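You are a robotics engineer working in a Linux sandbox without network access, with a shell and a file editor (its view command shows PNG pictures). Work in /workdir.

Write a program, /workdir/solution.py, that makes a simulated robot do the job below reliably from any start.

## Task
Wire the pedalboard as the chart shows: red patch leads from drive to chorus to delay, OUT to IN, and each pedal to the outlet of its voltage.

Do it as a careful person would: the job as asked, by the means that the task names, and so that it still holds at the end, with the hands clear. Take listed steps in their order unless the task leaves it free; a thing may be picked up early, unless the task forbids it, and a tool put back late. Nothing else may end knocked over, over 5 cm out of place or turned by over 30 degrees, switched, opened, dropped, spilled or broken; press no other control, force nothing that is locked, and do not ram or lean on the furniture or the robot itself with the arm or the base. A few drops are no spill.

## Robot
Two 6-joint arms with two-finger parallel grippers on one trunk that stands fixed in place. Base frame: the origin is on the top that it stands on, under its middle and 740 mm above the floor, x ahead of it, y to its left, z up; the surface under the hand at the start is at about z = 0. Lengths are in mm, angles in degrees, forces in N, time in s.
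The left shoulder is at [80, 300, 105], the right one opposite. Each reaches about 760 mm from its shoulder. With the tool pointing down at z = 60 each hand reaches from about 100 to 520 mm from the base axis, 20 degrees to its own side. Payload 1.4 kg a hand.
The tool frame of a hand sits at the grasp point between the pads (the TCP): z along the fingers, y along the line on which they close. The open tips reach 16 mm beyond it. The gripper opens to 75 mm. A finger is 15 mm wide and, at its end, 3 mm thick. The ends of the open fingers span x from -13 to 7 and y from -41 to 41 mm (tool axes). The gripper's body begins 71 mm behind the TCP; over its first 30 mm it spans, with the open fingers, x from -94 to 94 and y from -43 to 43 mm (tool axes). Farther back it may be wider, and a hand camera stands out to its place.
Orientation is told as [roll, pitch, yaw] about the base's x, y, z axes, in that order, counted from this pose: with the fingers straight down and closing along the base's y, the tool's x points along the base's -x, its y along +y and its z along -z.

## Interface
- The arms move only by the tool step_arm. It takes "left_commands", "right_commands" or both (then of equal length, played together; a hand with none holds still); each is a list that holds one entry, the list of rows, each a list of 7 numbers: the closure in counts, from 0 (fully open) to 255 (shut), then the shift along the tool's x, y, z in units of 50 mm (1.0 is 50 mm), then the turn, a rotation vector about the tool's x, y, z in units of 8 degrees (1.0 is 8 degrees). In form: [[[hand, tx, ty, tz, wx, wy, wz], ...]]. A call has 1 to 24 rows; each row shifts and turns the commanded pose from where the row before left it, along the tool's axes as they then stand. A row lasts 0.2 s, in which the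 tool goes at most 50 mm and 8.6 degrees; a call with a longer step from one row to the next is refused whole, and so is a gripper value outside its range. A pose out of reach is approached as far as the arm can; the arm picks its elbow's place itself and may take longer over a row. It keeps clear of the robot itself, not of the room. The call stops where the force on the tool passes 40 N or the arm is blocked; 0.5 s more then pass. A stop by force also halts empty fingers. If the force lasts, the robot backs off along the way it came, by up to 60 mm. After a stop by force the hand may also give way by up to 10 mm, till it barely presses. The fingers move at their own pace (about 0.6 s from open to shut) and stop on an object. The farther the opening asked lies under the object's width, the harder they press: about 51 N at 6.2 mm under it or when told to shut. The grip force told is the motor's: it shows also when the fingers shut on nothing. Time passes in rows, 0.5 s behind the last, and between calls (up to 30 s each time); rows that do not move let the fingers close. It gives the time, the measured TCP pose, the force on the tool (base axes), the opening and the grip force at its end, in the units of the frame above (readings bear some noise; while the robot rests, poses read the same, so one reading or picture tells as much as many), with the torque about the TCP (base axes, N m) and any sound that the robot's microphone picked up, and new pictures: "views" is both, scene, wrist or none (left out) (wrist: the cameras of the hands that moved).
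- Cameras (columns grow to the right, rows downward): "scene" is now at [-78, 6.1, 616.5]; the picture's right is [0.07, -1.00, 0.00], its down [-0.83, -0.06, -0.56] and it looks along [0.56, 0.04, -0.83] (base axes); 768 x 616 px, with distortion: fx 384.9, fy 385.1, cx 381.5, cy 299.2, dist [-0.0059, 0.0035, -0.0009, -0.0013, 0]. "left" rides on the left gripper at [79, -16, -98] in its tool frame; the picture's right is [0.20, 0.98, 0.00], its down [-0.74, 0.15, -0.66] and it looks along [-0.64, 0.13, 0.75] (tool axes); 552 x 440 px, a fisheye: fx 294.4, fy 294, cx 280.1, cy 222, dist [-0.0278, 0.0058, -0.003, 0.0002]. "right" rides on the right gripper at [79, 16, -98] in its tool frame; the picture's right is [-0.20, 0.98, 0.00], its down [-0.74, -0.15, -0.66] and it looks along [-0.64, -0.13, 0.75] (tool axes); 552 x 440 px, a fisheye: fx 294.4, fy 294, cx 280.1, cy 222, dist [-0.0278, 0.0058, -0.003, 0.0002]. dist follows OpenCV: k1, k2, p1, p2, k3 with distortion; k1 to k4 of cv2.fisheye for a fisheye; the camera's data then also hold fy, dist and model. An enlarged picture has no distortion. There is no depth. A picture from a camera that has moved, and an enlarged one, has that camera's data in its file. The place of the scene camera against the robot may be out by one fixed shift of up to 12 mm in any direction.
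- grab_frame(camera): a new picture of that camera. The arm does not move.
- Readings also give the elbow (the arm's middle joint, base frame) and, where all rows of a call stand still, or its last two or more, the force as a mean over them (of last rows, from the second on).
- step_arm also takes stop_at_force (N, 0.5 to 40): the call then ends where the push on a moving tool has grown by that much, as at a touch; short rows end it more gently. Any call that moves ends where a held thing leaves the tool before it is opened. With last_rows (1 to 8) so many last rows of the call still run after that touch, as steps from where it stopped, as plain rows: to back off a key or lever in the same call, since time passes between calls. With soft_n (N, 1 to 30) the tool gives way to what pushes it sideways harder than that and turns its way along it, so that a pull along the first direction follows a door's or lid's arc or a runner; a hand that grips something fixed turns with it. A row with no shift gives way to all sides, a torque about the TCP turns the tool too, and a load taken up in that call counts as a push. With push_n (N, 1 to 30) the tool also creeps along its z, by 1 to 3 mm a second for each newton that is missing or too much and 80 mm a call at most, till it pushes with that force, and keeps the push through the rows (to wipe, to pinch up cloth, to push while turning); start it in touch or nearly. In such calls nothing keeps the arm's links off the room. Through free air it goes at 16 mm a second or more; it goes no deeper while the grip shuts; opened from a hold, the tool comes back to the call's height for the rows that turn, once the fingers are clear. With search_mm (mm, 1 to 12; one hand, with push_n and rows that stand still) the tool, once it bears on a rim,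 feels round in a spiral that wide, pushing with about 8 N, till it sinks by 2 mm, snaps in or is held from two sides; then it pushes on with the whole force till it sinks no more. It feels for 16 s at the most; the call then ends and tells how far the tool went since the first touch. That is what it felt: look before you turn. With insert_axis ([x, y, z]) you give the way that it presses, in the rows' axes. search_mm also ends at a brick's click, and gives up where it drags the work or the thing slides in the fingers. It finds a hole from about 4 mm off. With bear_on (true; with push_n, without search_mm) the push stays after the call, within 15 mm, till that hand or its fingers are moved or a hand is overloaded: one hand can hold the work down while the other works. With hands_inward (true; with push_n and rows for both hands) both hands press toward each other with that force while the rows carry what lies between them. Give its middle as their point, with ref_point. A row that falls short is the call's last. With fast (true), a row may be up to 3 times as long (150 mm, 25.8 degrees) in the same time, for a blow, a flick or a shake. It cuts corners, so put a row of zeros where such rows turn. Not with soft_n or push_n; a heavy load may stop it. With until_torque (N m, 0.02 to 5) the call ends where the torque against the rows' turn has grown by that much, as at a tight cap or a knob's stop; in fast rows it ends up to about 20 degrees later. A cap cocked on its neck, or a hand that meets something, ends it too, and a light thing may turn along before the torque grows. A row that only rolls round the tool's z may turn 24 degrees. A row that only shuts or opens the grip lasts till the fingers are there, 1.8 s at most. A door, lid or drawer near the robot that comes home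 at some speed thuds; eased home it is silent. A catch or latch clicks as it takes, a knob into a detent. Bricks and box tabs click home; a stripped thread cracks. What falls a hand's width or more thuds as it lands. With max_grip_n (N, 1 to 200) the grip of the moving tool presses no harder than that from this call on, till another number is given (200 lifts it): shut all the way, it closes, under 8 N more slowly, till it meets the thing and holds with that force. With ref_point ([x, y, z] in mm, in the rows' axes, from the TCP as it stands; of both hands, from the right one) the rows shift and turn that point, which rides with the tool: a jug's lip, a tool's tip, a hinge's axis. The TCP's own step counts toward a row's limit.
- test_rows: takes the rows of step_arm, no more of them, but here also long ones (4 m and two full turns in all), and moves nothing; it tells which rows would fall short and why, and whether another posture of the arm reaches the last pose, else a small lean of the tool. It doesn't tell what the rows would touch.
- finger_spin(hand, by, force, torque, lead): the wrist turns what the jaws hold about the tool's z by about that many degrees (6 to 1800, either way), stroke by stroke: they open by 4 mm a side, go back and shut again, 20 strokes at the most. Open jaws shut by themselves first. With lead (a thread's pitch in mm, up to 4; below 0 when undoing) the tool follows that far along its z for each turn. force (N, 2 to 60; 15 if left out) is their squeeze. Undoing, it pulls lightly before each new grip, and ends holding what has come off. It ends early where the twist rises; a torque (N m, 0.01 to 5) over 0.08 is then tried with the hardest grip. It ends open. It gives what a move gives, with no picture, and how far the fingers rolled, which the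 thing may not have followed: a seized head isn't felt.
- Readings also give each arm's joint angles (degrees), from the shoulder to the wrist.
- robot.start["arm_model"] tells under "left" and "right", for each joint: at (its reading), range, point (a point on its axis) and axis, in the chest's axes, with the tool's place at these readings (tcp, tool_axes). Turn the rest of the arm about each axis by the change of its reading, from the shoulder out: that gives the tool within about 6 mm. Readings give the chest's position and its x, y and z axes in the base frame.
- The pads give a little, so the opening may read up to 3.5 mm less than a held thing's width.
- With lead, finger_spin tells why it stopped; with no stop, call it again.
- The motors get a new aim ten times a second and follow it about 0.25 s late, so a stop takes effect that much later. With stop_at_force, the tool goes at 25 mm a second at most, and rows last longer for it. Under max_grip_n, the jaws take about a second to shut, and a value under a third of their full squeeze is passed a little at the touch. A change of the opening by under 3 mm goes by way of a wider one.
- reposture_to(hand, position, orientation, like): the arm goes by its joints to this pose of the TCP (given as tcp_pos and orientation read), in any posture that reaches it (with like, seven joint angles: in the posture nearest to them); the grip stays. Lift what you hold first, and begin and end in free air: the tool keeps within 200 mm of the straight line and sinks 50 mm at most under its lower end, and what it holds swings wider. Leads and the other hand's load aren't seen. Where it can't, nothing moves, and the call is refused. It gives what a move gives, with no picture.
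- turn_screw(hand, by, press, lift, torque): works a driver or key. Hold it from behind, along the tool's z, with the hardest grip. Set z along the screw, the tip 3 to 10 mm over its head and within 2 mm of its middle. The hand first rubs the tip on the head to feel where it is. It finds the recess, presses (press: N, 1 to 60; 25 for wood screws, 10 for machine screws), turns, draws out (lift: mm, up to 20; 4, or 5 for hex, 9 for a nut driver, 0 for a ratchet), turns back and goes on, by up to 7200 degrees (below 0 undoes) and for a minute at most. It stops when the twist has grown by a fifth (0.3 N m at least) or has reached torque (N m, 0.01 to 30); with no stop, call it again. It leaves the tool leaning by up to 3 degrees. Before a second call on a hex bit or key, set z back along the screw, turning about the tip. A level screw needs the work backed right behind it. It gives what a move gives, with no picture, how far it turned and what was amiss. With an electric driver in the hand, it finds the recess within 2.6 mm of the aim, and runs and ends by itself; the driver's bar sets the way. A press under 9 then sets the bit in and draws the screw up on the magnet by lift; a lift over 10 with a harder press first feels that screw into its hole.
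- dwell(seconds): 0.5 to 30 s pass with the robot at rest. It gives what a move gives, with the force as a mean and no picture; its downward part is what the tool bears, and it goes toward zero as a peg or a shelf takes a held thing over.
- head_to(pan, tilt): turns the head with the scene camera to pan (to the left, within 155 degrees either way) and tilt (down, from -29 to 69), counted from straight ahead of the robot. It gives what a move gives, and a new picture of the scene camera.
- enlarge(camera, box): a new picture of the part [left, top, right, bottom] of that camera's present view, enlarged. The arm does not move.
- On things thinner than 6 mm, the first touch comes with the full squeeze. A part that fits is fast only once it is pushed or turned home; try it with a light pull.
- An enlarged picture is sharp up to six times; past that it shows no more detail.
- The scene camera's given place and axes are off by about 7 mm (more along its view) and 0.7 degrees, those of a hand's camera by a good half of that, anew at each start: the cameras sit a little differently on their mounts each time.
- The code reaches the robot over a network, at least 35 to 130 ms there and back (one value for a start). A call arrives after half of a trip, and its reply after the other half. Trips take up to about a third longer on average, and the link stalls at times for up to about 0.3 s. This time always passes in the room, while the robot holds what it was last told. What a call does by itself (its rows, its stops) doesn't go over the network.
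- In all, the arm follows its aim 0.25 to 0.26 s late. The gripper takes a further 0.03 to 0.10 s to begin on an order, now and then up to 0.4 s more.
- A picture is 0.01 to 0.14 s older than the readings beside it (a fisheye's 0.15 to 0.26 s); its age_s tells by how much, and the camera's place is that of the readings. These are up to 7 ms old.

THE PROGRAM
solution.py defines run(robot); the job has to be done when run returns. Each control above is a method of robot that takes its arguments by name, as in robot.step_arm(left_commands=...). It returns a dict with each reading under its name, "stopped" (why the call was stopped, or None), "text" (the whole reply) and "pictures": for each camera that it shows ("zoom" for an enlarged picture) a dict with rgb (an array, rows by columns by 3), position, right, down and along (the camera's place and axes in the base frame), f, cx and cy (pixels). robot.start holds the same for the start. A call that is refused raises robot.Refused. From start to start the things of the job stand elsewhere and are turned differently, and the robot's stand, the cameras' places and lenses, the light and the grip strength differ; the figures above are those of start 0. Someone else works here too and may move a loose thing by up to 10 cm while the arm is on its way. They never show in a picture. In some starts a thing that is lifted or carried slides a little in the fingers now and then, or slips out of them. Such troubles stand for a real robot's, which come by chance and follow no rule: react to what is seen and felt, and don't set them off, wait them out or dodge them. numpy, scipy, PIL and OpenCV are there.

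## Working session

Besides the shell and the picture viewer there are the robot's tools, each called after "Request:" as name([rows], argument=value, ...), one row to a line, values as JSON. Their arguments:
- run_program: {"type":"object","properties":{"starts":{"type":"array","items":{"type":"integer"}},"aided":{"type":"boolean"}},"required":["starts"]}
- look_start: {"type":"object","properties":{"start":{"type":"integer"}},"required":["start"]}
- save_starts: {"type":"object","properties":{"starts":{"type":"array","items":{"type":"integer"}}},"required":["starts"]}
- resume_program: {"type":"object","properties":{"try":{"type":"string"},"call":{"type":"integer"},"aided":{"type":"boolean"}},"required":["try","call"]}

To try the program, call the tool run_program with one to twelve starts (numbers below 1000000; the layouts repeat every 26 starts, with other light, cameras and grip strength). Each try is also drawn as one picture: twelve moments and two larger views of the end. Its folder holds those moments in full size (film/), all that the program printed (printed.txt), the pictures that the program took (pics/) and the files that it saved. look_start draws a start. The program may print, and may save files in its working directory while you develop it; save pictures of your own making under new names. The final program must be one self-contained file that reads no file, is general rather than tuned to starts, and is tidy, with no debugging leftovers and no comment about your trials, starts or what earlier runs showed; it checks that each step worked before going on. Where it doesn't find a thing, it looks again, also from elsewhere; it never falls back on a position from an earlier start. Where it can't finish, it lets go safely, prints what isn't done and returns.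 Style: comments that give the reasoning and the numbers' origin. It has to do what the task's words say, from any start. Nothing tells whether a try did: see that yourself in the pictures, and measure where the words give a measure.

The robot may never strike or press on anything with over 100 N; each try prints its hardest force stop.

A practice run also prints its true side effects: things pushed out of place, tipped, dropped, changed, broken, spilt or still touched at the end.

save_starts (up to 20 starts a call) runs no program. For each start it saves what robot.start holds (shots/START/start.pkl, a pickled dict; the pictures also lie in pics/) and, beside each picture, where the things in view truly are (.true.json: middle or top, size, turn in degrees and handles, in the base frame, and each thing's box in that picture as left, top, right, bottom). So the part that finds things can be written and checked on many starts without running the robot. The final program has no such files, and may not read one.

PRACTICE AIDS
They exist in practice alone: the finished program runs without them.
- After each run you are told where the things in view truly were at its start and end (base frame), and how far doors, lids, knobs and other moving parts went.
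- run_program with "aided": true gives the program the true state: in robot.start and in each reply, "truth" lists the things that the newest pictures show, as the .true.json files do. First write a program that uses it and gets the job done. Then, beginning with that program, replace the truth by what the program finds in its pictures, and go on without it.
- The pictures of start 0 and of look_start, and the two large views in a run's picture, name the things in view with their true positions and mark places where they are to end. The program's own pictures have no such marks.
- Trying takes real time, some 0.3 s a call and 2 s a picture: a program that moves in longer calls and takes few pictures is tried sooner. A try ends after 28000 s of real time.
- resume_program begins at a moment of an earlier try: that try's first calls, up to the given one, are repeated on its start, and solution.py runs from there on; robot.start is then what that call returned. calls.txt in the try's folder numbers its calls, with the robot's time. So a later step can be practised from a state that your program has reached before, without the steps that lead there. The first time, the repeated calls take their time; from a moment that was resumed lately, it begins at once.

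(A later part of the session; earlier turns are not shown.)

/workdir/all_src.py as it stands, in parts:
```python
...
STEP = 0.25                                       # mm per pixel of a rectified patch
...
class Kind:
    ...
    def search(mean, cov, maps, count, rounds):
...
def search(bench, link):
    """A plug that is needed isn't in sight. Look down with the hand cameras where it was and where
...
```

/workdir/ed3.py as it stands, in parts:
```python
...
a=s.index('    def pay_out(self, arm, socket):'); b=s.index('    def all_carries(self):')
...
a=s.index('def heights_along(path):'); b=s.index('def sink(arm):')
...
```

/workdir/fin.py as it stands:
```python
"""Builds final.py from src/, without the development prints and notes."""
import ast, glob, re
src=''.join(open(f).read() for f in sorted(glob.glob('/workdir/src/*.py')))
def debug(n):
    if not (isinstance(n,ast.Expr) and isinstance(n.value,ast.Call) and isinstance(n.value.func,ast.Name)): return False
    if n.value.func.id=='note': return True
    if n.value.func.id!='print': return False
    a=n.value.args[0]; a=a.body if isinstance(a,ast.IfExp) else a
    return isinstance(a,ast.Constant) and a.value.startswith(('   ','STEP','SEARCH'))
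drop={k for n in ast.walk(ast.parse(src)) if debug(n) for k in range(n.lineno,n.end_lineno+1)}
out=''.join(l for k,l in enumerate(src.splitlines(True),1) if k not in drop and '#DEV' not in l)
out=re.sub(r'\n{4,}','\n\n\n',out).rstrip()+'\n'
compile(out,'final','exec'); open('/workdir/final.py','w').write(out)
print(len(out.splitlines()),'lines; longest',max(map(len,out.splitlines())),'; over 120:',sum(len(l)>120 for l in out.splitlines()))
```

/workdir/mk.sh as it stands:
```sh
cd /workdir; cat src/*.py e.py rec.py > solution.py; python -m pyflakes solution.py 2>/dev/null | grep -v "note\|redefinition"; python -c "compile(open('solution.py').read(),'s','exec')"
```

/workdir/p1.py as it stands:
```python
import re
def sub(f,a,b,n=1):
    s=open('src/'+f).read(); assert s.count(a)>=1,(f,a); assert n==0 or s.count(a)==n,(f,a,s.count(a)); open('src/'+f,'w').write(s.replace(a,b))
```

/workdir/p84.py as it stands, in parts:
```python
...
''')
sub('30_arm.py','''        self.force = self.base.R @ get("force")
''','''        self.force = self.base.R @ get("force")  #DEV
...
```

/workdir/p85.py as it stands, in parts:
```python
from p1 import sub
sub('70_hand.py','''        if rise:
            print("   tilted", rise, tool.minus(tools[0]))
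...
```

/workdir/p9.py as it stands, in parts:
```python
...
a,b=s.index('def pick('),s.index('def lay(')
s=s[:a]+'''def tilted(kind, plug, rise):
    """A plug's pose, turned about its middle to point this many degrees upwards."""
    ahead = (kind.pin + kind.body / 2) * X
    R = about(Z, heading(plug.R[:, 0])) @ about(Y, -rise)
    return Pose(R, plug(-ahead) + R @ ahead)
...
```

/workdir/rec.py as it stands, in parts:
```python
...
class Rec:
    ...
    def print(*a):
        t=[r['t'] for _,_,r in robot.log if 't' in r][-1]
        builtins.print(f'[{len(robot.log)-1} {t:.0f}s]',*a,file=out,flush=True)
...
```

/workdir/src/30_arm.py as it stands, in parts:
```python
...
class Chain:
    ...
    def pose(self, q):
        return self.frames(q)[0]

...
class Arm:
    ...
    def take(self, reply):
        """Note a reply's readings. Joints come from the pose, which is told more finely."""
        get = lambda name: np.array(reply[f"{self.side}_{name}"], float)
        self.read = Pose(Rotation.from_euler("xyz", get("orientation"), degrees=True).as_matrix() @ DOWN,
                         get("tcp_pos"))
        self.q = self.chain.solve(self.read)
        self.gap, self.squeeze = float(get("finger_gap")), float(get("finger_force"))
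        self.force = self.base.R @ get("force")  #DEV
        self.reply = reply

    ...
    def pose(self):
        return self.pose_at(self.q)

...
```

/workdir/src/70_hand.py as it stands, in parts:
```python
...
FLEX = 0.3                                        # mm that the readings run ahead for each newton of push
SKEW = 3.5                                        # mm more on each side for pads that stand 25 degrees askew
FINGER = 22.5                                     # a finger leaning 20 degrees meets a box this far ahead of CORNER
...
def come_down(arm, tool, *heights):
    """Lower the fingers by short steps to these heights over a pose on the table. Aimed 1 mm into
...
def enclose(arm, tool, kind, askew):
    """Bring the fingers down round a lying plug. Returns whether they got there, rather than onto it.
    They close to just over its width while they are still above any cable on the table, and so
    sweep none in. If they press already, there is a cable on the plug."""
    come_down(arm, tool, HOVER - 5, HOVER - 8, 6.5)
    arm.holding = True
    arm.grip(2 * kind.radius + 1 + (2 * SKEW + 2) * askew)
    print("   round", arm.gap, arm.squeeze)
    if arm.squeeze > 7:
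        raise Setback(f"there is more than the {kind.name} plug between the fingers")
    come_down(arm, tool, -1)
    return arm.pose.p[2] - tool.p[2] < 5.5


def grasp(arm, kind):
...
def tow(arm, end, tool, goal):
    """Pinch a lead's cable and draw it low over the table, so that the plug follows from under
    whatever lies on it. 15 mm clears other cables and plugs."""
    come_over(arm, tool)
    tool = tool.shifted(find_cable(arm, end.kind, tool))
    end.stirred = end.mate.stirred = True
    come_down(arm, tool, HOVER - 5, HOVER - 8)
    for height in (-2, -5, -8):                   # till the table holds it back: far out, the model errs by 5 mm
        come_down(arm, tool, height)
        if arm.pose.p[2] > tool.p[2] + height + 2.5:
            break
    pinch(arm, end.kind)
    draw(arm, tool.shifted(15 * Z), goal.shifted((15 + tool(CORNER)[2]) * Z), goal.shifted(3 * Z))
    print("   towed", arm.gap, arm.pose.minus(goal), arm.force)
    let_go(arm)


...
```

```bash
cd /workdir; cat > t90.py <<'E'
import re,glob,numpy as np
rows=[]
for f in sorted(glob.glob('runs/03[4-7]_*/out.txt')+glob.glob('runs/04[14]_*/out.txt')):
    txt=open(f).read()
    for blk in re.split(r'(?=\[\d+ \d+s\] STEP)',txt)[1:]:
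        head=blk.split('\n')[0]
        what=head.split('STEP ')[1].split()[0]
        downs=re.findall(r'down (\S+) \[(.*?)\] \[(.*?)\]',blk)
        if not downs: continue
        d=[(float(h),np.array(a.split(),float),np.array(b.split(),float)) for h,a,b in downs]
        sb=re.search(r'Setback: (.*)',blk)
        m=re.search(r'\[\s*(-?[\d.]+)\s+(-?[\d.]+)\s*\]',head.split('STEP ')[1])
        pos=(float(m[1]),float(m[2])) if m else None
        rows.append((f[5:17],what,pos,d,sb[1] if sb else ''))
import collections
for kind in ('pick','tow'):
    R=[r for r in rows if (r[1] in('tow','loop'))==(kind=='tow')]
    print(kind,len(R))
    mz=np.array([r[3][-1][1][2] for r in R]); fz=np.array([r[3][-1][2][2] for r in R]); f0=np.array([np.mean([x[2][2] for x in r[3][:2]]) for r in R])
    print(' miss z pct',np.percentile(mz,[1,10,50,90,99]).round(1),' fz',np.percentile(fz,[1,10,50,90,99]).round(1),' free',np.percentile(f0,[1,10,50,90,99]).round(1), 'diff',np.percentile(fz-f0,[1,10,50,90,99]).round(1))
    for r in R:
        if r[4] or kind=='tow':
            print('  ',r[0],r[1],r[2],[(h,round(a[2],1),round(b[2],1)) for h,a,b in r[3]],r[4][:50])
E
python t90.py | cut -c1-230 | sed 's/np.float64//g'
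```

```text
pick 706
 miss z pct [-0.2  0.8  1.7  3.2  5.7]  fz [1.4 2.2 4.3 6.2 9.2]  free [-1.1  0.2  1.9  2.8  3.3] diff [-0.7  0.3  2.6  5.   7.2]
   035_start230 hoist (-94.1, 52.7) [(19.0, (12.7), (-1.2)), (16.0, (-5.0), (3.1)), (6.5, (2.1), (1.9)), (-1.0, (0.8), (3.3))] the right arm was held 
   035_start230 hoist (-87.4, -30.7) [(19.0, (2.2), (-1.3)), (16.0, (-2.3), (2.2)), (6.5, (1.3), (1.9)), (-1.0, (2.1), (3.2))] the right arm was held 
   035_start243 plug (99.3, -329.2) [(19.0, (1.1), (2.7)), (16.0, (0.3), (1.8)), (6.5, (-0.3), (3.1)), (-1.0, (5.1), (6.6))] the right arm was stopped
   035_start243 carry (-107.4, -149.5) [(19.0, (0.5), (3.1)), (16.0, (0.2), (3.1)), (6.5, (-0.3), (3.1)), (-1.0, (6.3), (7.6))] the right arm was held
   035_start243 carry (-107.5, -184.0) [(19.0, (0.4), (2.7)), (16.0, (-1.1), (3.1)), (6.5, (2.4), (3.2)), (-1.0, (1.8), (4.6))] the right arm was held
   035_start243 hoist (-116.2, 5.9) [(19.0, (1.7), (-0.5)), (16.0, (0.0), (3.3)), (6.5, (6.8), (4.6)), (-1.0, (11.9), (12.2)), (19.0, (0.5),
   035_start243 hoist (-91.3, -369.8) [(19.0, (2.0), (0.6)), (16.0, (-1.1), (1.6)), (6.5, (-0.3), (2.5)), (-1.0, (2.2), (5.8))] the power lead is caug
   035_start255 carry (63.4, -452.7) [(19.0, (-1.9), (0.2)), (16.0, (-0.4), (0.7)), (6.5, (-0.6), (0.2)), (-1.0, (6.4), (2.8))] the right hand holds 0
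   037_start268 carry (-186.5, 30.1) [(19.0, (13.5), (-2.3))] the right arm was stopped on its way down
   037_start268 plug (-170.7, -6.4) [(19.0, (1.4), (2.3)), (16.0, (0.7), (2.6)), (6.5, (1.1), (3.2)), (-1.0, (3.5), (7.0))] the left arm was held back
   037_start269 hoist (-143.6, -289.7) [(19.0, (0.8), (2.6)), (16.0, (0.4), (2.6)), (6.5, (-0.1), (2.3)), (-1.0, (2.4), (9.0))] the right hand holds 1
   037_start269 carry (-142.6, -289.7) [(19.0, (3.2), (1.6)), (16.0, (-4.3), (1.5)), (6.5, (4.4), (1.6)), (-1.0, (2.6), (10.0))] the right hand holds 
   037_start277 hoist (-165.5, -31.9) [(19.0, (0.7), (2.0)), (16.0, (0.2), (1.9)), (6.5, (-0.8), (2.0)), (-1.0, (2.2), (5.8))] the right arm can't rea
   037_start282 plug (-74.8, 193.2) [(19.0, (1.5), (1.0)), (16.0, (-0.0), (3.1)), (6.5, (-0.4), (2.3)), (-1.0, (1.3), (3.4))] the patch plug doesn't e
   041_start341 carry (-94.8, -105.1) [(19.0, (-0.8), (3.2)), (16.0, (-1.8), (1.9)), (6.5, (0.7), (2.6)), (-1.0, (2.7), (2.5))] the right hand holds 0
   041_start343 carry (-111.3, -94.6) [(19.0, (-1.1), (1.9)), (16.0, (1.1), (3.0)), (6.5, (-1.8), (1.8)), (-1.0, (2.9), (3.3))] the right hand holds 0
   044_start346 carry (-187.0, 30.2) [(19.0, (15.6), (-2.3)), (16.0, (2.6), (2.8)), (6.5, (2.1), (3.3))] the right arm was stopped on its way down
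   044_start352 plug (141.0, -461.6) [(19.0, (-2.7), (1.4)), (16.0, (0.8), (-0.5)), (6.5, (0.2), (1.7)), (-1.0, (5.0), (1.6))] the right hand holds 0.
   044_start352 plug (141.7, -460.5) [(19.0, (1.3), (1.4)), (16.0, (2.2), (-0.0)), (6.5, (0.9), (1.5)), (-1.0, (3.4), (1.4))] the right hand holds 0.0
   044_start360 carry (82.4, -448.6) [(19.0, (-2.9), (-0.7)), (16.0, (0.7), (-0.2)), (6.5, (1.8), (1.4)), (-1.0, (4.7), (3.2))] the right hand holds 0
tow 74
 miss z pct [2.2 2.9 4.  5.5 7.5]  fz [ 1.5  5.2  7.5  9.7 11.1]  free [-0.1  0.7  2.   2.6  3.2] diff [-0.5  3.4  5.6  8.2  9.8]
   034_start215 tow (-101.4, 87.7) [(19.0, (0.6), (1.9)), (16.0, (-0.3), (3.3)), (-2.0, (1.1), (5.5)), (-5.0, (4.1), (8.8))] 
   034_start217 tow (-78.7, -304.0) [(19.0, (0.2), (1.8)), (16.0, (0.1), (2.6)), (-2.0, (1.8), (7.5)), (-5.0, (4.5), (11.5))] 
   034_start217 tow (-104.7, -230.3) [(19.0, (-0.5), (1.9)), (16.0, (-1.5), (1.9)), (-2.0, (2.3), (6.8)), (-5.0, (5.0), (8.9))] 
   034_start217 tow (-118.4, -153.3) [(19.0, (1.5), (2.0)), (16.0, (3.1), (2.5)), (-2.0, (7.4), (8.4))] 
   034_start217 tow (-114.6, -95.2) [(19.0, (2.4), (2.6)), (16.0, (-1.9), (3.0)), (-2.0, (6.6), (7.4))] 
   034_start217 tow (-97.7, -243.8) [(19.0, (0.4), (0.8)), (16.0, (-0.7), (2.5)), (-2.0, (1.4), (6.1)), (-5.0, (4.2), (10.8))] 
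   034_start222 tow (-247.6, 62.3) [(19.0, (1.9), (0.5)), (16.0, (-0.4), (1.6)), (-2.0, (0.9), (7.2)), (-5.0, (3.8), (10.8))] 
   034_start225 loop None [(19.0, (0.4), (2.9)), (16.0, (1.1), (3.3)), (-2.0, (0.3), (5.0)), (-5.0, (3.2), (7.3))] 
   034_start225 loop None [(19.0, (1.1), (2.3)), (16.0, (-0.5), (2.8)), (-2.0, (1.1), (5.4)), (-5.0, (3.7), (8.9))] 
   034_start225 loop None [(19.0, (0.8), (2.3)), (16.0, (0.9), (1.9)), (-2.0, (0.7), (5.2)), (-5.0, (3.6), (8.7))] 
   034_start226 tow (-105.9, -71.9) [(19.0, (2.4), (2.0)), (16.0, (-0.1), (2.3)), (-2.0, (-0.8), (2.5)), (-5.0, (2.5), (0.8)), (-8.0, (5.0),
   034_start226 tow (-171.8, -157.1) [(19.0, (1.2), (3.2)), (16.0, (-0.3), (1.8)), (-2.0, (-0.0), (4.0)), (-5.0, (3.1), (6.5))] 
   034_start226 tow (-182.6, -244.7) [(19.0, (0.6), (1.9)), (16.0, (-0.3), (2.3)), (-2.0, (1.3), (4.7)), (-5.0, (4.1), (9.7))] 
   034_start226 tow (-148.9, -324.8) [(19.0, (3.3), (0.6)), (16.0, (-2.5), (1.9)), (-2.0, (1.2), (5.2)), (-5.0, (3.8), (10.6))] 
   034_start229 tow (-134.7, -478.2) [(19.0, (1.5), (1.1)), (16.0, (-0.2), (2.4)), (-2.0, (-1.0), (3.2)), (-5.0, (0.5), (4.8)), (-8.0, (3.6)
   035_start230 tow (-116.3, -98.6) [(19.0, (2.1), (2.3)), (16.0, (-0.4), (2.6)), (-2.0, (3.1), (6.2))] the left arm was stopped (stopped in row 1 (left h
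   035_start242 tow (-175.4, -152.4) [(19.0, (0.1), (2.2)), (16.0, (1.1), (1.7)), (-2.0, (6.5), (7.3))] the left hand doesn't feel one power cable
   035_start242 tow (-175.9, -151.3) [(19.0, (0.9), (2.1)), (16.0, (0.4), (2.7)), (-2.0, (3.9), (7.2))] 
   035_start243 tow (-155.2, -19.9) [(19.0, (3.4), (0.0)), (16.0, (-1.0), (1.9)), (-2.0, (1.8), (4.3)), (-5.0, (4.2), (6.9))] the right arm was held b
   035_start243 tow (-127.2, -26.9) [(19.0, (1.5), (3.4)), (16.0, (0.2), (2.4)), (-2.0, (1.7), (5.4)), (-5.0, (4.6), (6.3))] the right arm was held ba
   035_start243 tow (-125.2, -25.5) [(19.0, (2.9), (2.2)), (16.0, (-0.2), (1.8)), (-2.0, (3.8), (7.5))] the left arm was held back
   035_start260 tow (-43.1, 104.2) [(19.0, (-0.1), (1.8)), (16.0, (1.7), (2.0)), (-2.0, (0.5), (3.6)), (-5.0, (1.9), (7.1)), (-8.0, (4.8), n
   035_start262 tow (67.7, -554.8) [(19.0, (1.0), (0.7)), (16.0, (-0.2), (2.9)), (-2.0, (1.7), (2.4)), (-5.0, (1.5), (4.8)), (-8.0, (4.3), n
   035_start263 tow (225.5, -247.4) [(19.0, (-4.7), (2.7)), (16.0, (-2.7), (0.6)), (-2.0, (2.8), (3.8))] 
   035_start267 tow (-101.5, 87.0) [(19.0, (1.7), (2.2)), (16.0, (-0.9), (1.8)), (-2.0, (0.6), (4.9)), (-5.0, (3.5), (8.7))] 
   037_start268 loop None [(19.0, (1.1), (3.2)), (16.0, (-0.3), (1.5)), (-2.0, (4.9), (8.2))] 
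   037_start269 tow (-125.0, -316.2) [(19.0, (0.2), (2.5)), (16.0, (1.1), (2.6)), (-2.0, (4.4), (7.2))] 
   037_start269 tow (-125.4, -311.8) [(19.0, (1.8), (1.9)), (16.0, (0.6), (3.3)), (-2.0, (4.4), (6.9))] 
   037_start269 tow (-127.0, -297.5) [(19.0, (3.1), (2.7)), (16.0, (-1.0), (1.9)), (-2.0, (5.3), (7.0))] 
   037_start269 loop None [(19.0, (1.0), (2.2)), (16.0, (0.3), (2.8)), (-2.0, (2.1), (5.7)), (-5.0, (4.9), (7.7))] 
   037_start272 tow (-134.3, -447.1) [(19.0, (2.0), (0.8)), (16.0, (-2.0), (3.9)), (-2.0, (0.6), (2.4)), (-5.0, (2.6), (7.1))] 
   037_start277 tow (-133.5, -174.5) [(19.0, (-0.6), (2.2)), (16.0, (-1.0), (1.3)), (-2.0, (4.6), (5.1))] 
   037_start277 tow (-150.5, -149.6) [(19.0, (2.0), (-1.3)), (16.0, (-0.5), (2.3)), (-2.0, (4.3), (6.0))] 
   037_start277 tow (-86.3, -106.9) [(19.0, (0.8), (-0.8)), (16.0, (-3.6), (0.6)), (-2.0, (4.0), (5.4))] 
   037_start277 tow (-96.7, -80.4) [(19.0, (3.7), (-2.0)), (16.0, (-1.3), (3.4)), (-2.0, (4.0), (6.6))] 
   037_start277 tow (-108.4, -113.9) [(19.0, (5.3), (-1.3)), (16.0, (-0.9), (2.4)), (-2.0, (4.5), (4.8))] the left arm was stopped (stopped in row 1 (left h
   037_start277 tow (-106.6, -119.7) [(19.0, (0.0), (-0.7)), (16.0, (-0.7), (2.2)), (-2.0, (4.9), (6.1))] the left arm was stopped (stopped in row 1 (left h
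   037_start277 loop None [(19.0, (2.3), (-0.9)), (16.0, (-0.1), (1.8)), (-2.0, (3.4), (6.4))] 
   037_start277 loop None [(19.0, (1.3), (2.1)), (16.0, (-1.0), (1.6)), (-2.0, (1.5), (2.4)), (-5.0, (3.6), (8.2))] 
   037_start278 tow (-126.8, -86.8) [(19.0, (1.1), (0.3)), (16.0, (-1.5), (-0.5)), (-2.0, (4.1), (2.5))] 
   037_start280 tow (-77.9, -29.6) [(19.0, (0.4), (1.9)), (16.0, (0.0), (2.6)), (-2.0, (0.4), (3.9)), (-5.0, (3.1), (7.9))] the right arm was stopped 
   037_start280 tow (-76.2, -26.2) [(19.0, (0.5), (3.0)), (16.0, (0.5), (2.3)), (-2.0, (0.6), (6.3)), (-5.0, (3.8), (7.7))] the right arm was stopped 
   037_start280 tow (-87.1, -14.6) [(19.0, (0.7), (2.2)), (16.0, (0.8), (2.3)), (-2.0, (0.7), (5.0)), (-5.0, (3.6), (8.2))] 
   037_start291 tow (-112.6, -211.4) [(19.0, (1.4), (3.0)), (16.0, (-0.2), (2.0)), (-2.0, (0.2), (1.4)), (-5.0, (2.5), (1.1)), (-8.0, (4.2),
   037_start291 tow (-125.8, -303.2) [(19.0, (1.5), (-0.1)), (16.0, (-2.6), (2.5)), (-2.0, (0.6), (2.2)), (-5.0, (1.4), (1.6)), (-8.0, (4.0)
   037_start293 tow (-101.2, 88.0) [(19.0, (0.3), (0.3)), (16.0, (0.4), (1.6)), (-2.0, (3.0), (6.6))] 
   037_start317 tow (-105.2, -256.0) [(19.0, (1.5), (1.2)), (16.0, (-0.3), (2.8)), (-2.0, (2.5), (8.4))] 
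   041_start341 tow (218.7, -245.5) [(19.0, (-0.1), (1.1)), (16.0, (-0.7), (1.0)), (-2.0, (4.7), (8.5))] the right arm was stopped (stopped in row 1 (right
   041_start341 tow (216.5, -245.2) [(19.0, (-2.5), (2.2)), (16.0, (-1.3), (1.5)), (-2.0, (5.1), (5.5))] the right arm was stopped (stopped in row 1 (right
   041_start341 tow (204.7, -283.1) [(19.0, (-5.2), (1.5)), (16.0, (-2.1), (0.3)), (-2.0, (5.6), (4.2))] 
   041_start341 tow (-93.4, -110.2) [(19.0, (1.8), (2.9)), (16.0, (0.3), (2.1)), (-2.0, (5.7), (7.6))] 
   041_start342 tow (-75.1, -18.1) [(19.0, (1.1), (2.9)), (16.0, (-1.5), (2.5)), (-2.0, (0.3), (2.6)), (-5.0, (2.1), (5.0)), (-8.0, (4.9), n
   041_start342 tow (-73.8, -20.8) [(19.0, (1.2), (1.8)), (16.0, (1.3), (2.6)), (-2.0, (0.3), (5.3)), (-5.0, (3.1), (6.1))] 
   041_start343 tow (-111.0, -98.4) [(19.0, (1.5), (3.6)), (16.0, (-1.0), (3.6)), (-2.0, (0.8), (2.2)), (-5.0, (2.1), (4.2)), (-8.0, (4.8), 
   041_start343 tow (-144.5, -207.2) [(19.0, (0.0), (0.4)), (16.0, (0.1), (2.0)), (-2.0, (2.0), (3.4)), (-5.0, (3.5), (7.6))] 
   041_start348 loop None [(19.0, (1.5), (2.4)), (16.0, (-0.8), (2.6)), (-2.0, (0.6), (6.2)), (-5.0, (3.4), (9.2))] the right arm was stopped (stopped
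   041_start348 loop None [(19.0, (1.2), (2.4)), (16.0, (-0.2), (2.6)), (-2.0, (0.4), (4.0)), (-5.0, (3.3), (7.5))] 
   041_start355 loop None [(19.0, (0.1), (2.3)), (16.0, (0.3), (1.7)), (-2.0, (1.9), (7.8)), (-5.0, (4.8), (9.3))] 
   041_start358 tow (-163.4, -62.4) [(19.0, (1.5), (0.3)), (16.0, (1.0), (2.3)), (-2.0, (0.8), (4.3)), (-5.0, (3.4), (9.5))] 
   044_start345 tow (-101.5, 86.8) [(19.0, (1.5), (1.9)), (16.0, (0.0), (2.3)), (-2.0, (0.4), (4.4)), (-5.0, (3.3), (8.1))] 
   044_start346 tow (-41.0, 95.8) [(19.0, (0.6), (2.4)), (16.0, (-0.2), (2.3)), (-2.0, (1.0), (4.1)), (-5.0, (3.4), (8.9))] 
   044_start346 loop None [(19.0, (0.5), (1.6)), (16.0, (0.9), (1.8)), (-2.0, (3.5), (8.5))] 
   044_start347 loop None [(19.0, (1.7), (2.4)), (16.0, (-1.1), (1.4)), (-2.0, (2.9), (5.8))] 
   044_start347 loop None [(19.0, (0.8), (2.5)), (16.0, (-0.4), (2.8)), (-2.0, (1.9), (8.7)), (-5.0, (4.8), (10.7))] 
   044_start347 loop None [(19.0, (2.3), (-0.6)), (16.0, (-0.8), (2.5)), (-2.0, (7.6), (9.7))] 
   044_start352 tow (-44.8, 0.8) [(19.0, (-0.4), (1.7)), (16.0, (2.2), (1.8)), (-2.0, (0.6), (1.8)), (-5.0, (2.4), (5.3)), (-8.0, (5.1), np.
   044_start352 tow (141.6, -460.6) [(19.0, (3.1), (-0.2)), (16.0, (3.8), (1.5)), (-2.0, (1.8), (1.9)), (-5.0, (7.4), (-0.5))] the right hand doesn't 
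   044_start352 tow (141.7, -460.6) [(19.0, (-2.3), (0.4)), (16.0, (0.8), (0.9)), (-2.0, (6.4), (2.5))] the right hand doesn't feel one power cable
   044_start352 tow (141.8, -460.6) [(19.0, (1.4), (3.5)), (16.0, (-2.5), (1.6)), (-2.0, (3.1), (2.3))] the right hand doesn't feel one power cable
   044_start352 tow (141.6, -460.6) [(19.0, (0.7), (1.7)), (16.0, (2.1), (2.5)), (-2.0, (-1.6), (1.9)), (-5.0, (0.7), (0.4)), (-8.0, (2.4), 
   044_start357 loop None [(19.0, (0.8), (1.7)), (16.0, (1.7), (0.5)), (-2.0, (0.4), (8.1)), (-5.0, (2.8), (10.9))] the right arm was stopped (stopped
   044_start357 loop None [(19.0, (0.5), (2.7)), (16.0, (0.0), (2.0)), (-2.0, (0.5), (4.6)), (-5.0, (3.4), (7.7))] the right arm was stopped (stopped 
   044_start357 loop None [(19.0, (0.1), (2.8)), (16.0, (-0.3), (2.1)), (-2.0, (0.7), (5.1)), (-5.0, (2.9), (8.2))] 
   044_start360 tow (83.4, -446.8) [(19.0, (0.8), (1.7)), (16.0, (0.5), (2.3)), (-2.0, (0.4), (1.8)), (-5.0, (1.5), (2.3)), (-8.0, (1.6), np
```

```bash
cd /workdir; cat > p90.py <<'E'
from p1 import sub
sub('30_arm.py','''        self.force = self.base.R @ get("force")  #DEV
''','''        self.force = self.base.R @ get("force")
''')
sub('70_hand.py','''SKEW = 3.5 ''','''BORNE = 3.8                                       # N upwards that show the table; friction alone reads up to 3.5
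SKEW = 3.5 ''')
sub('70_hand.py','''    come_down(arm, tool, -1)
    return arm''','''    come_down(arm, tool, -1)
    if arm.pose.p[2] > tool.p[2] + 1.8 and arm.force[2] < BORNE:      # far out, friction stops the arm short
        come_down(arm, tool, -4)
    return arm''')
sub('70_hand.py','''    for height in (-2, -5, -8):                   # till the table holds it back: far out, the model errs by 5 mm
        come_down(arm, tool, height)
        if arm.pose.p[2] > tool.p[2] + height + 2.5:
''','''    for height in (-2, -5, -8, -11):              # till the table holds it back: far out, the model errs by 5 mm
        come_down(arm, tool, height)
        if arm.pose.p[2] > tool.p[2] + height + 2.5 and arm.force[2] > BORNE:
''')
E
PYTHONPATH=. python p90.py; cat >> t90.py <<'E'
R=[r for r in rows if r[1] not in('tow','loop')]
A=[r for r in R if r[3][-1][0]==-1 and r[3][-1][1][2]>2.8 and r[3][-1][2][2]<3.8]
print('affected',len(A),len(R))
for r in A: print('  ',r[0],r[1],r[2],round(r[3][-1][1][2],1),round(r[3][-1][2][2],1),r[4][:50])
E
python t90.py | sed -n '/affected/,$p'; printf "STEPS=4; INJECT=('044_start352',567)\n" > e.py; sh mk.sh; grep -n "BORNE" solution.py
```

```text
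affected 58 706
   034_start217 plug (-86.0, -129.9) 3.2 3.6 
   034_start222 plug (-136.5, -146.1) 3.5 2.3 
   034_start222 hoist (16.5, -399.6) 3.3 2.4 
   034_start224 hoist (-173.3, 29.5) 2.9 2.0 
   034_start224 plug (-129.8, 121.9) 4.2 2.1 
   034_start229 hoist (-91.0, 19.3) 2.9 2.3 
   035_start228 plug (-110.4, -124.2) 4.3 2.4 
   035_start242 plug (-68.9, -348.8) 3.5 2.2 
   035_start243 plug (-84.0, -92.6) 3.8 3.0 
   035_start255 carry (63.4, -452.7) 6.4 2.8 the right hand holds 0.0 mm instead of 10.8
   035_start260 carry (-216.0, 121.3) 3.3 1.8 
   035_start260 plug (-211.6, 110.3) 4.4 1.8 
   035_start260 hoist (211.7, -281.8) 3.0 2.0 
   035_start262 plug (-126.8, -125.9) 3.9 3.1 
   035_start265 plug (-162.4, 110.8) 6.1 1.5 
   035_start265 carry (71.8, -461.2) 3.0 3.1 
   037_start268 carry (156.2, -384.8) 5.7 2.3 
   037_start272 plug (-203.6, -257.4) 4.0 2.8 
   037_start277 carry (-155.3, -121.0) 3.3 3.6 
   037_start277 hoist (172.0, -346.7) 4.8 2.6 
   037_start278 hoist (174.2, -351.7) 4.8 1.3 
   037_start280 plug (-120.4, -101.8) 3.5 3.5 
   037_start282 hoist (195.9, -325.4) 5.2 2.4 
   037_start291 plug (-156.9, 109.5) 3.5 2.8 
   037_start291 plug (-123.4, -185.4) 3.1 2.8 
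   037_start293 plug (-117.2, -288.1) 3.2 2.8 
   037_start293 hoist (184.6, -301.0) 3.5 1.9 
   037_start317 hoist (-72.5, -39.6) 3.2 1.6 
   037_start317 plug (-162.2, 110.1) 4.8 2.8 
   037_start317 carry (83.9, -459.7) 4.9 3.1 
   037_start317 plug (87.9, -418.5) 3.0 2.1 
   041_start338 carry (-210.9, 133.1) 6.4 2.4 
   041_start338 plug (-114.7, -108.5) 3.5 3.1 
   041_start338 hoist (209.1, -280.6) 3.8 3.6 
   041_start340 plug (42.1, -446.6) 3.9 3.0 
   041_start340 plug (49.7, -420.3) 3.3 3.1 
   041_start341 plug (-122.1, -125.3) 3.7 3.7 
   041_start342 hoist (-93.1, -27.2) 4.7 3.7 
   041_start343 plug (-168.1, 112.3) 5.7 3.1 
   041_start343 carry (-111.3, -94.6) 2.9 3.3 the right hand holds 0.7 mm instead of 10.8
   041_start344 hoist (130.5, -319.5) 2.9 3.4 
   041_start350 plug (-70.6, -104.4) 3.6 2.8 
   041_start356 plug (-214.2, 96.5) 3.4 1.4 
   044_start345 plug (-209.3, 96.2) 4.1 2.2 
   044_start347 hoist (-132.3, -55.5) 2.9 3.3 
   044_start347 plug (-131.3, 107.0) 3.2 1.7 
   044_start349 plug (-247.5, 146.9) 3.5 1.5 
   044_start352 plug (141.0, -461.6) 5.0 1.6 the right hand holds 0.0 mm instead of 10.8
   044_start352 plug (141.7, -460.5) 3.4 1.4 the right hand holds 0.0 mm instead of 10.8
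   044_start353 plug (-123.5, -138.4) 3.7 2.1 
   044_start359 plug (-94.7, -76.0) 3.9 2.0 
   044_start359 hoist (109.1, -380.5) 4.8 2.1 
   044_start360 carry (82.4, -448.6) 4.7 3.2 the right hand holds 0.1 mm instead of 10.8
   044_start360 carry (82.5, -367.0) 3.3 1.4 
   044_start360 hoist (196.1, -325.5) 5.8 2.3 
   044_start361 plug (-77.5, -88.5) 3.4 3.5 
   044_start362 plug (-75.1, -90.8) 3.1 2.9 
   044_start363 plug (-103.5, -101.5) 3.7 1.7 
1359:BORNE = 3.8                                       # N upwards that show the table; friction alone reads up to 3.5
1440:    if arm.pose.p[2] > tool.p[2] + 1.8 and arm.force[2] < BORNE:      # far out, friction stops the arm short
1565:        if arm.pose.p[2] > tool.p[2] + height + 2.5 and arm.force[2] > BORNE:
```

Request:
resume_program(try="runs/044_start352", call=567)

```text
start 352: the program ran to its end; ended at 759 s after 71 calls; force stops 0; side effects: none; picture: runs/045_start352/film.png
truly, at the start (base frame, mm): red patch lead middle [193.0, 155.0, 3.0]; patch plug middle [180.0, 51.0, 7.0], turned -64.0 degrees; patch plug middle [142.0, 64.0, 7.0], turned -72.0 degrees; red patch lead middle [270.0, 250.0, 3.0]; patch plug middle [332.0, 166.0, 7.0], turned -20.0 degrees; patch plug middle [296.0, 149.0, 7.0], turned -28.0 degrees; black power lead middle [209.0, -235.0, 2.0]; black power plug middle [214.0, -85.0, 6.0], turned -2.0 degrees; black power plug middle [253.0, -91.0, 6.0], turned 1.0 degrees; black power lead middle [342.0, -106.0, 2.0]; black power plug middle [283.0, 32.0, 6.0], turned 23.0 degrees; black power plug middle [321.0, 43.0, 6.0], turned 26.0 degrees; black power lead middle [258.0, -377.0, 2.0]; black power plug middle [407.0, -351.0, 6.0], turned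 -82.0 degrees; black power plug middle [407.0, -392.0, 6.0], turned -79.0 degrees; pedalboard middle [462.0, 10.0, 40.0], turned -90.0 degrees
truly, at the end (base frame, mm): red patch lead middle [284.0, 15.0, 28.0]; patch plug middle [385.0, 49.0, 40.0], turned -50.0 degrees; patch plug middle [385.0, -9.0, 40.0], turned 69.0 degrees; red patch lead middle [284.0, 137.0, 28.0]; patch plug middle [386.0, 166.0, 40.0], turned -88.0 degrees; patch plug middle [386.0, 109.0, 40.0], turned 71.0 degrees; black power lead middle [256.0, -30.0, 23.0]; black power plug middle [379.0, 78.0, 40.0], turned -92.0 degrees; black power plug middle [378.0, -131.0, 40.0], turned -84.0 degrees; black power lead middle [285.0, -2.0, 31.0]; black power plug middle [378.0, -203.0, 40.0], turned -79.0 degrees; black power plug middle [380.0, 196.0, 40.0], turned -90.0 degrees; black power lead middle [242.0, -110.0, 26.0]; black power plug middle [378.0, -39.0, 41.0], turned 80.0 degrees; black power plug middle [378.0, -167.0, 40.0], turned -100.0 degrees; pedalboard middle [462.0, 10.0, 40.0], turned -90.0 degrees
```

```bash
cd /workdir; cut -c1-170 runs/045_start352/out.txt | head -40; : > e.py; cp -r src src_old13; python fin.py && cp final.py solution.py; wc -l solution.py; grep -n "print(" solution.py; python -m pyflakes solution.py 2>/dev/null | head
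```

```text
[6 5s] look base [-395.7   -4.4] 0.4 [1.0, 1.0, 0.97, 0.97, 1.0, 1.0, 1.0, 1.0, 1.0, 1.0] mates 0-1:13 2-3:13 4-5:4 6-7:4 8-9:5
[8 14s]    tips None
[10 15s]    tips [-0.2 -3.6  0.6]
[12 17s]    tips [-0.2 -3.6  0.6]
[14 19s]    tips [-0.2 -3.6  0.5]
[16 23s]    sight left 17 [-0.8 -4.1 -4.2  0.8 -0.2 -2.2]
[18 26s]    sight left 19 [-0.4  0.6  0.1 -0.2 -0.4 -0.3]
[20 28s]    sight left 23 [ 0.   2.2 -0.5  0.4 -0.   0.1]
[20 28s]    errors [ 0.2  0.4  0.1 -0.5  0.6 -2.1 -0.7 -7.  -0.8]
[25 31s] look base [-395.8   -4.4] 0.4 [1.0, 1.0, 0.97, 0.97, 1.0, 1.0, 1.0, 1.0, 1.0, 1.0] mates 0-1:14 2-3:14 4-5:7 6-7:7 8-9:11
[27 38s]    tips None
[29 39s]    tips [-1.1 -1.2 -1.5]
[31 41s]    tips [-1.1 -1.2 -1.5]
[33 43s]    tips [-1.1 -1.2 -1.4]
[35 47s]    sight right 15 [  7.9 -12.5  -8.9  -3.3   0.3  -0.4]
[37 50s]    sight right 19 [-0.1  1.1  0.6  0.7  0.9  0.3]
[39 53s]    sight right 23 [-0.2 -1.8  1.6 -0.3  0.1 -0.1]
[39 53s]    errors [-0.   0.2  1.   1.5  2.   0.3 10.2 -6.8 -1.7]
[51 696s] look base [-395.9   -4.4] 0.4 [None, None, None, None, None, None, None, 1.0, None, None] mates 0-1:14 2-3:14 4-5:11 6-7:14 8-9:14
[52 696s] STEP plug 7 [ 141.  -461.7] -33 right cost 0.0 ('delay', 1) None ('pitch', 20, '')
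[54 702s]    fit 0.57 [-4.8 -9.6 -3. ] [ 0.  -0.2 -0.6]
[55 704s]    down 19.0 [ 1.1 -0.2 -0.8  0.3  0.1  0.2] [ 9.7 -2.4  1.5]
[56 705s]    down 16.0 [-0.6  1.4 -0.9 -0.3 -0.1 -0.1] [ 9.3 -3.7 -0.7]
[57 706s]    down 6.5 [ 0.1 -1.2  4.1 -0.3 -0.4 -0.2] [ 1.8 -0.6  1.5]
[58 707s]    round 11.3 0.1
[59 708s]    down -1 [ 1.3  0.2  6.6 -0.5 -0.5  0. ] [0.8 0.2 2.2]
[60 709s]    down -4 [-0.9 -0.6  1.5  0.  -0.1  0.1] [-1.1  1.3  4.1]
[66 715s]    gap 9.8
[93 738s]    sight right 14 [ 0.2 -1.   0.2 -0.2 -0.2 -0.1]
[93 738s]    tip [-28.3  -0.9  32.7  -0.1  -0.2  -0.1] [-3.2 -4.9 -2.5] 9.7
[95 739s]    fit 0.55 [ 2.8 -0.  -0.9] [ 0.  -2.8  0.4]
[96 739s]    sight right 6 [ 0.4  0.6  0.5 -0.1 -0.2  0.1]
[96 739s]    tip [-15.8   0.4  -2.5  -0.6  -2.3   0.7] [0.1 0.3 1.7] 9.7
[98 741s]    sight right 10 [-0.3  0.8 -0.3 -0.2 -0.5 -0.1]
[98 741s]    tip [-9.4  0.6  3.4  0.2 -0.6  0. ] [-5.3 -3.4 -1.6] 9.7
[99 743s]    before [-6.3 -0.6 -0.9]
[100 744s]    before [-4.3 -0.  -0.4]
[101 745s]    touched [2.2 0.1 0. ]
[102 746s]    entered [ 4.4 -0.8  0.1]
[103 749s]    pushed 10 [15.1 -3.   0.3] [-17.2  -5.1  -2.1] snap
2402 lines; longest 120 ; over 120: 0
2402 solution.py
1242:                print(f"Setback: a plug has come out of the {hole.socket[0]}")
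2308:                print("Setback in letting go:", trouble)
2390:            print("Setback:", trouble)
2396:            print(f"The {arm.side} arm isn't parked:", trouble)
2399:        print("Not done: the power leads.")
2402:            print(f"Not done: the {kind.name} lead between the {sockets[0][0]} and the {sockets[1][0]}.")
```

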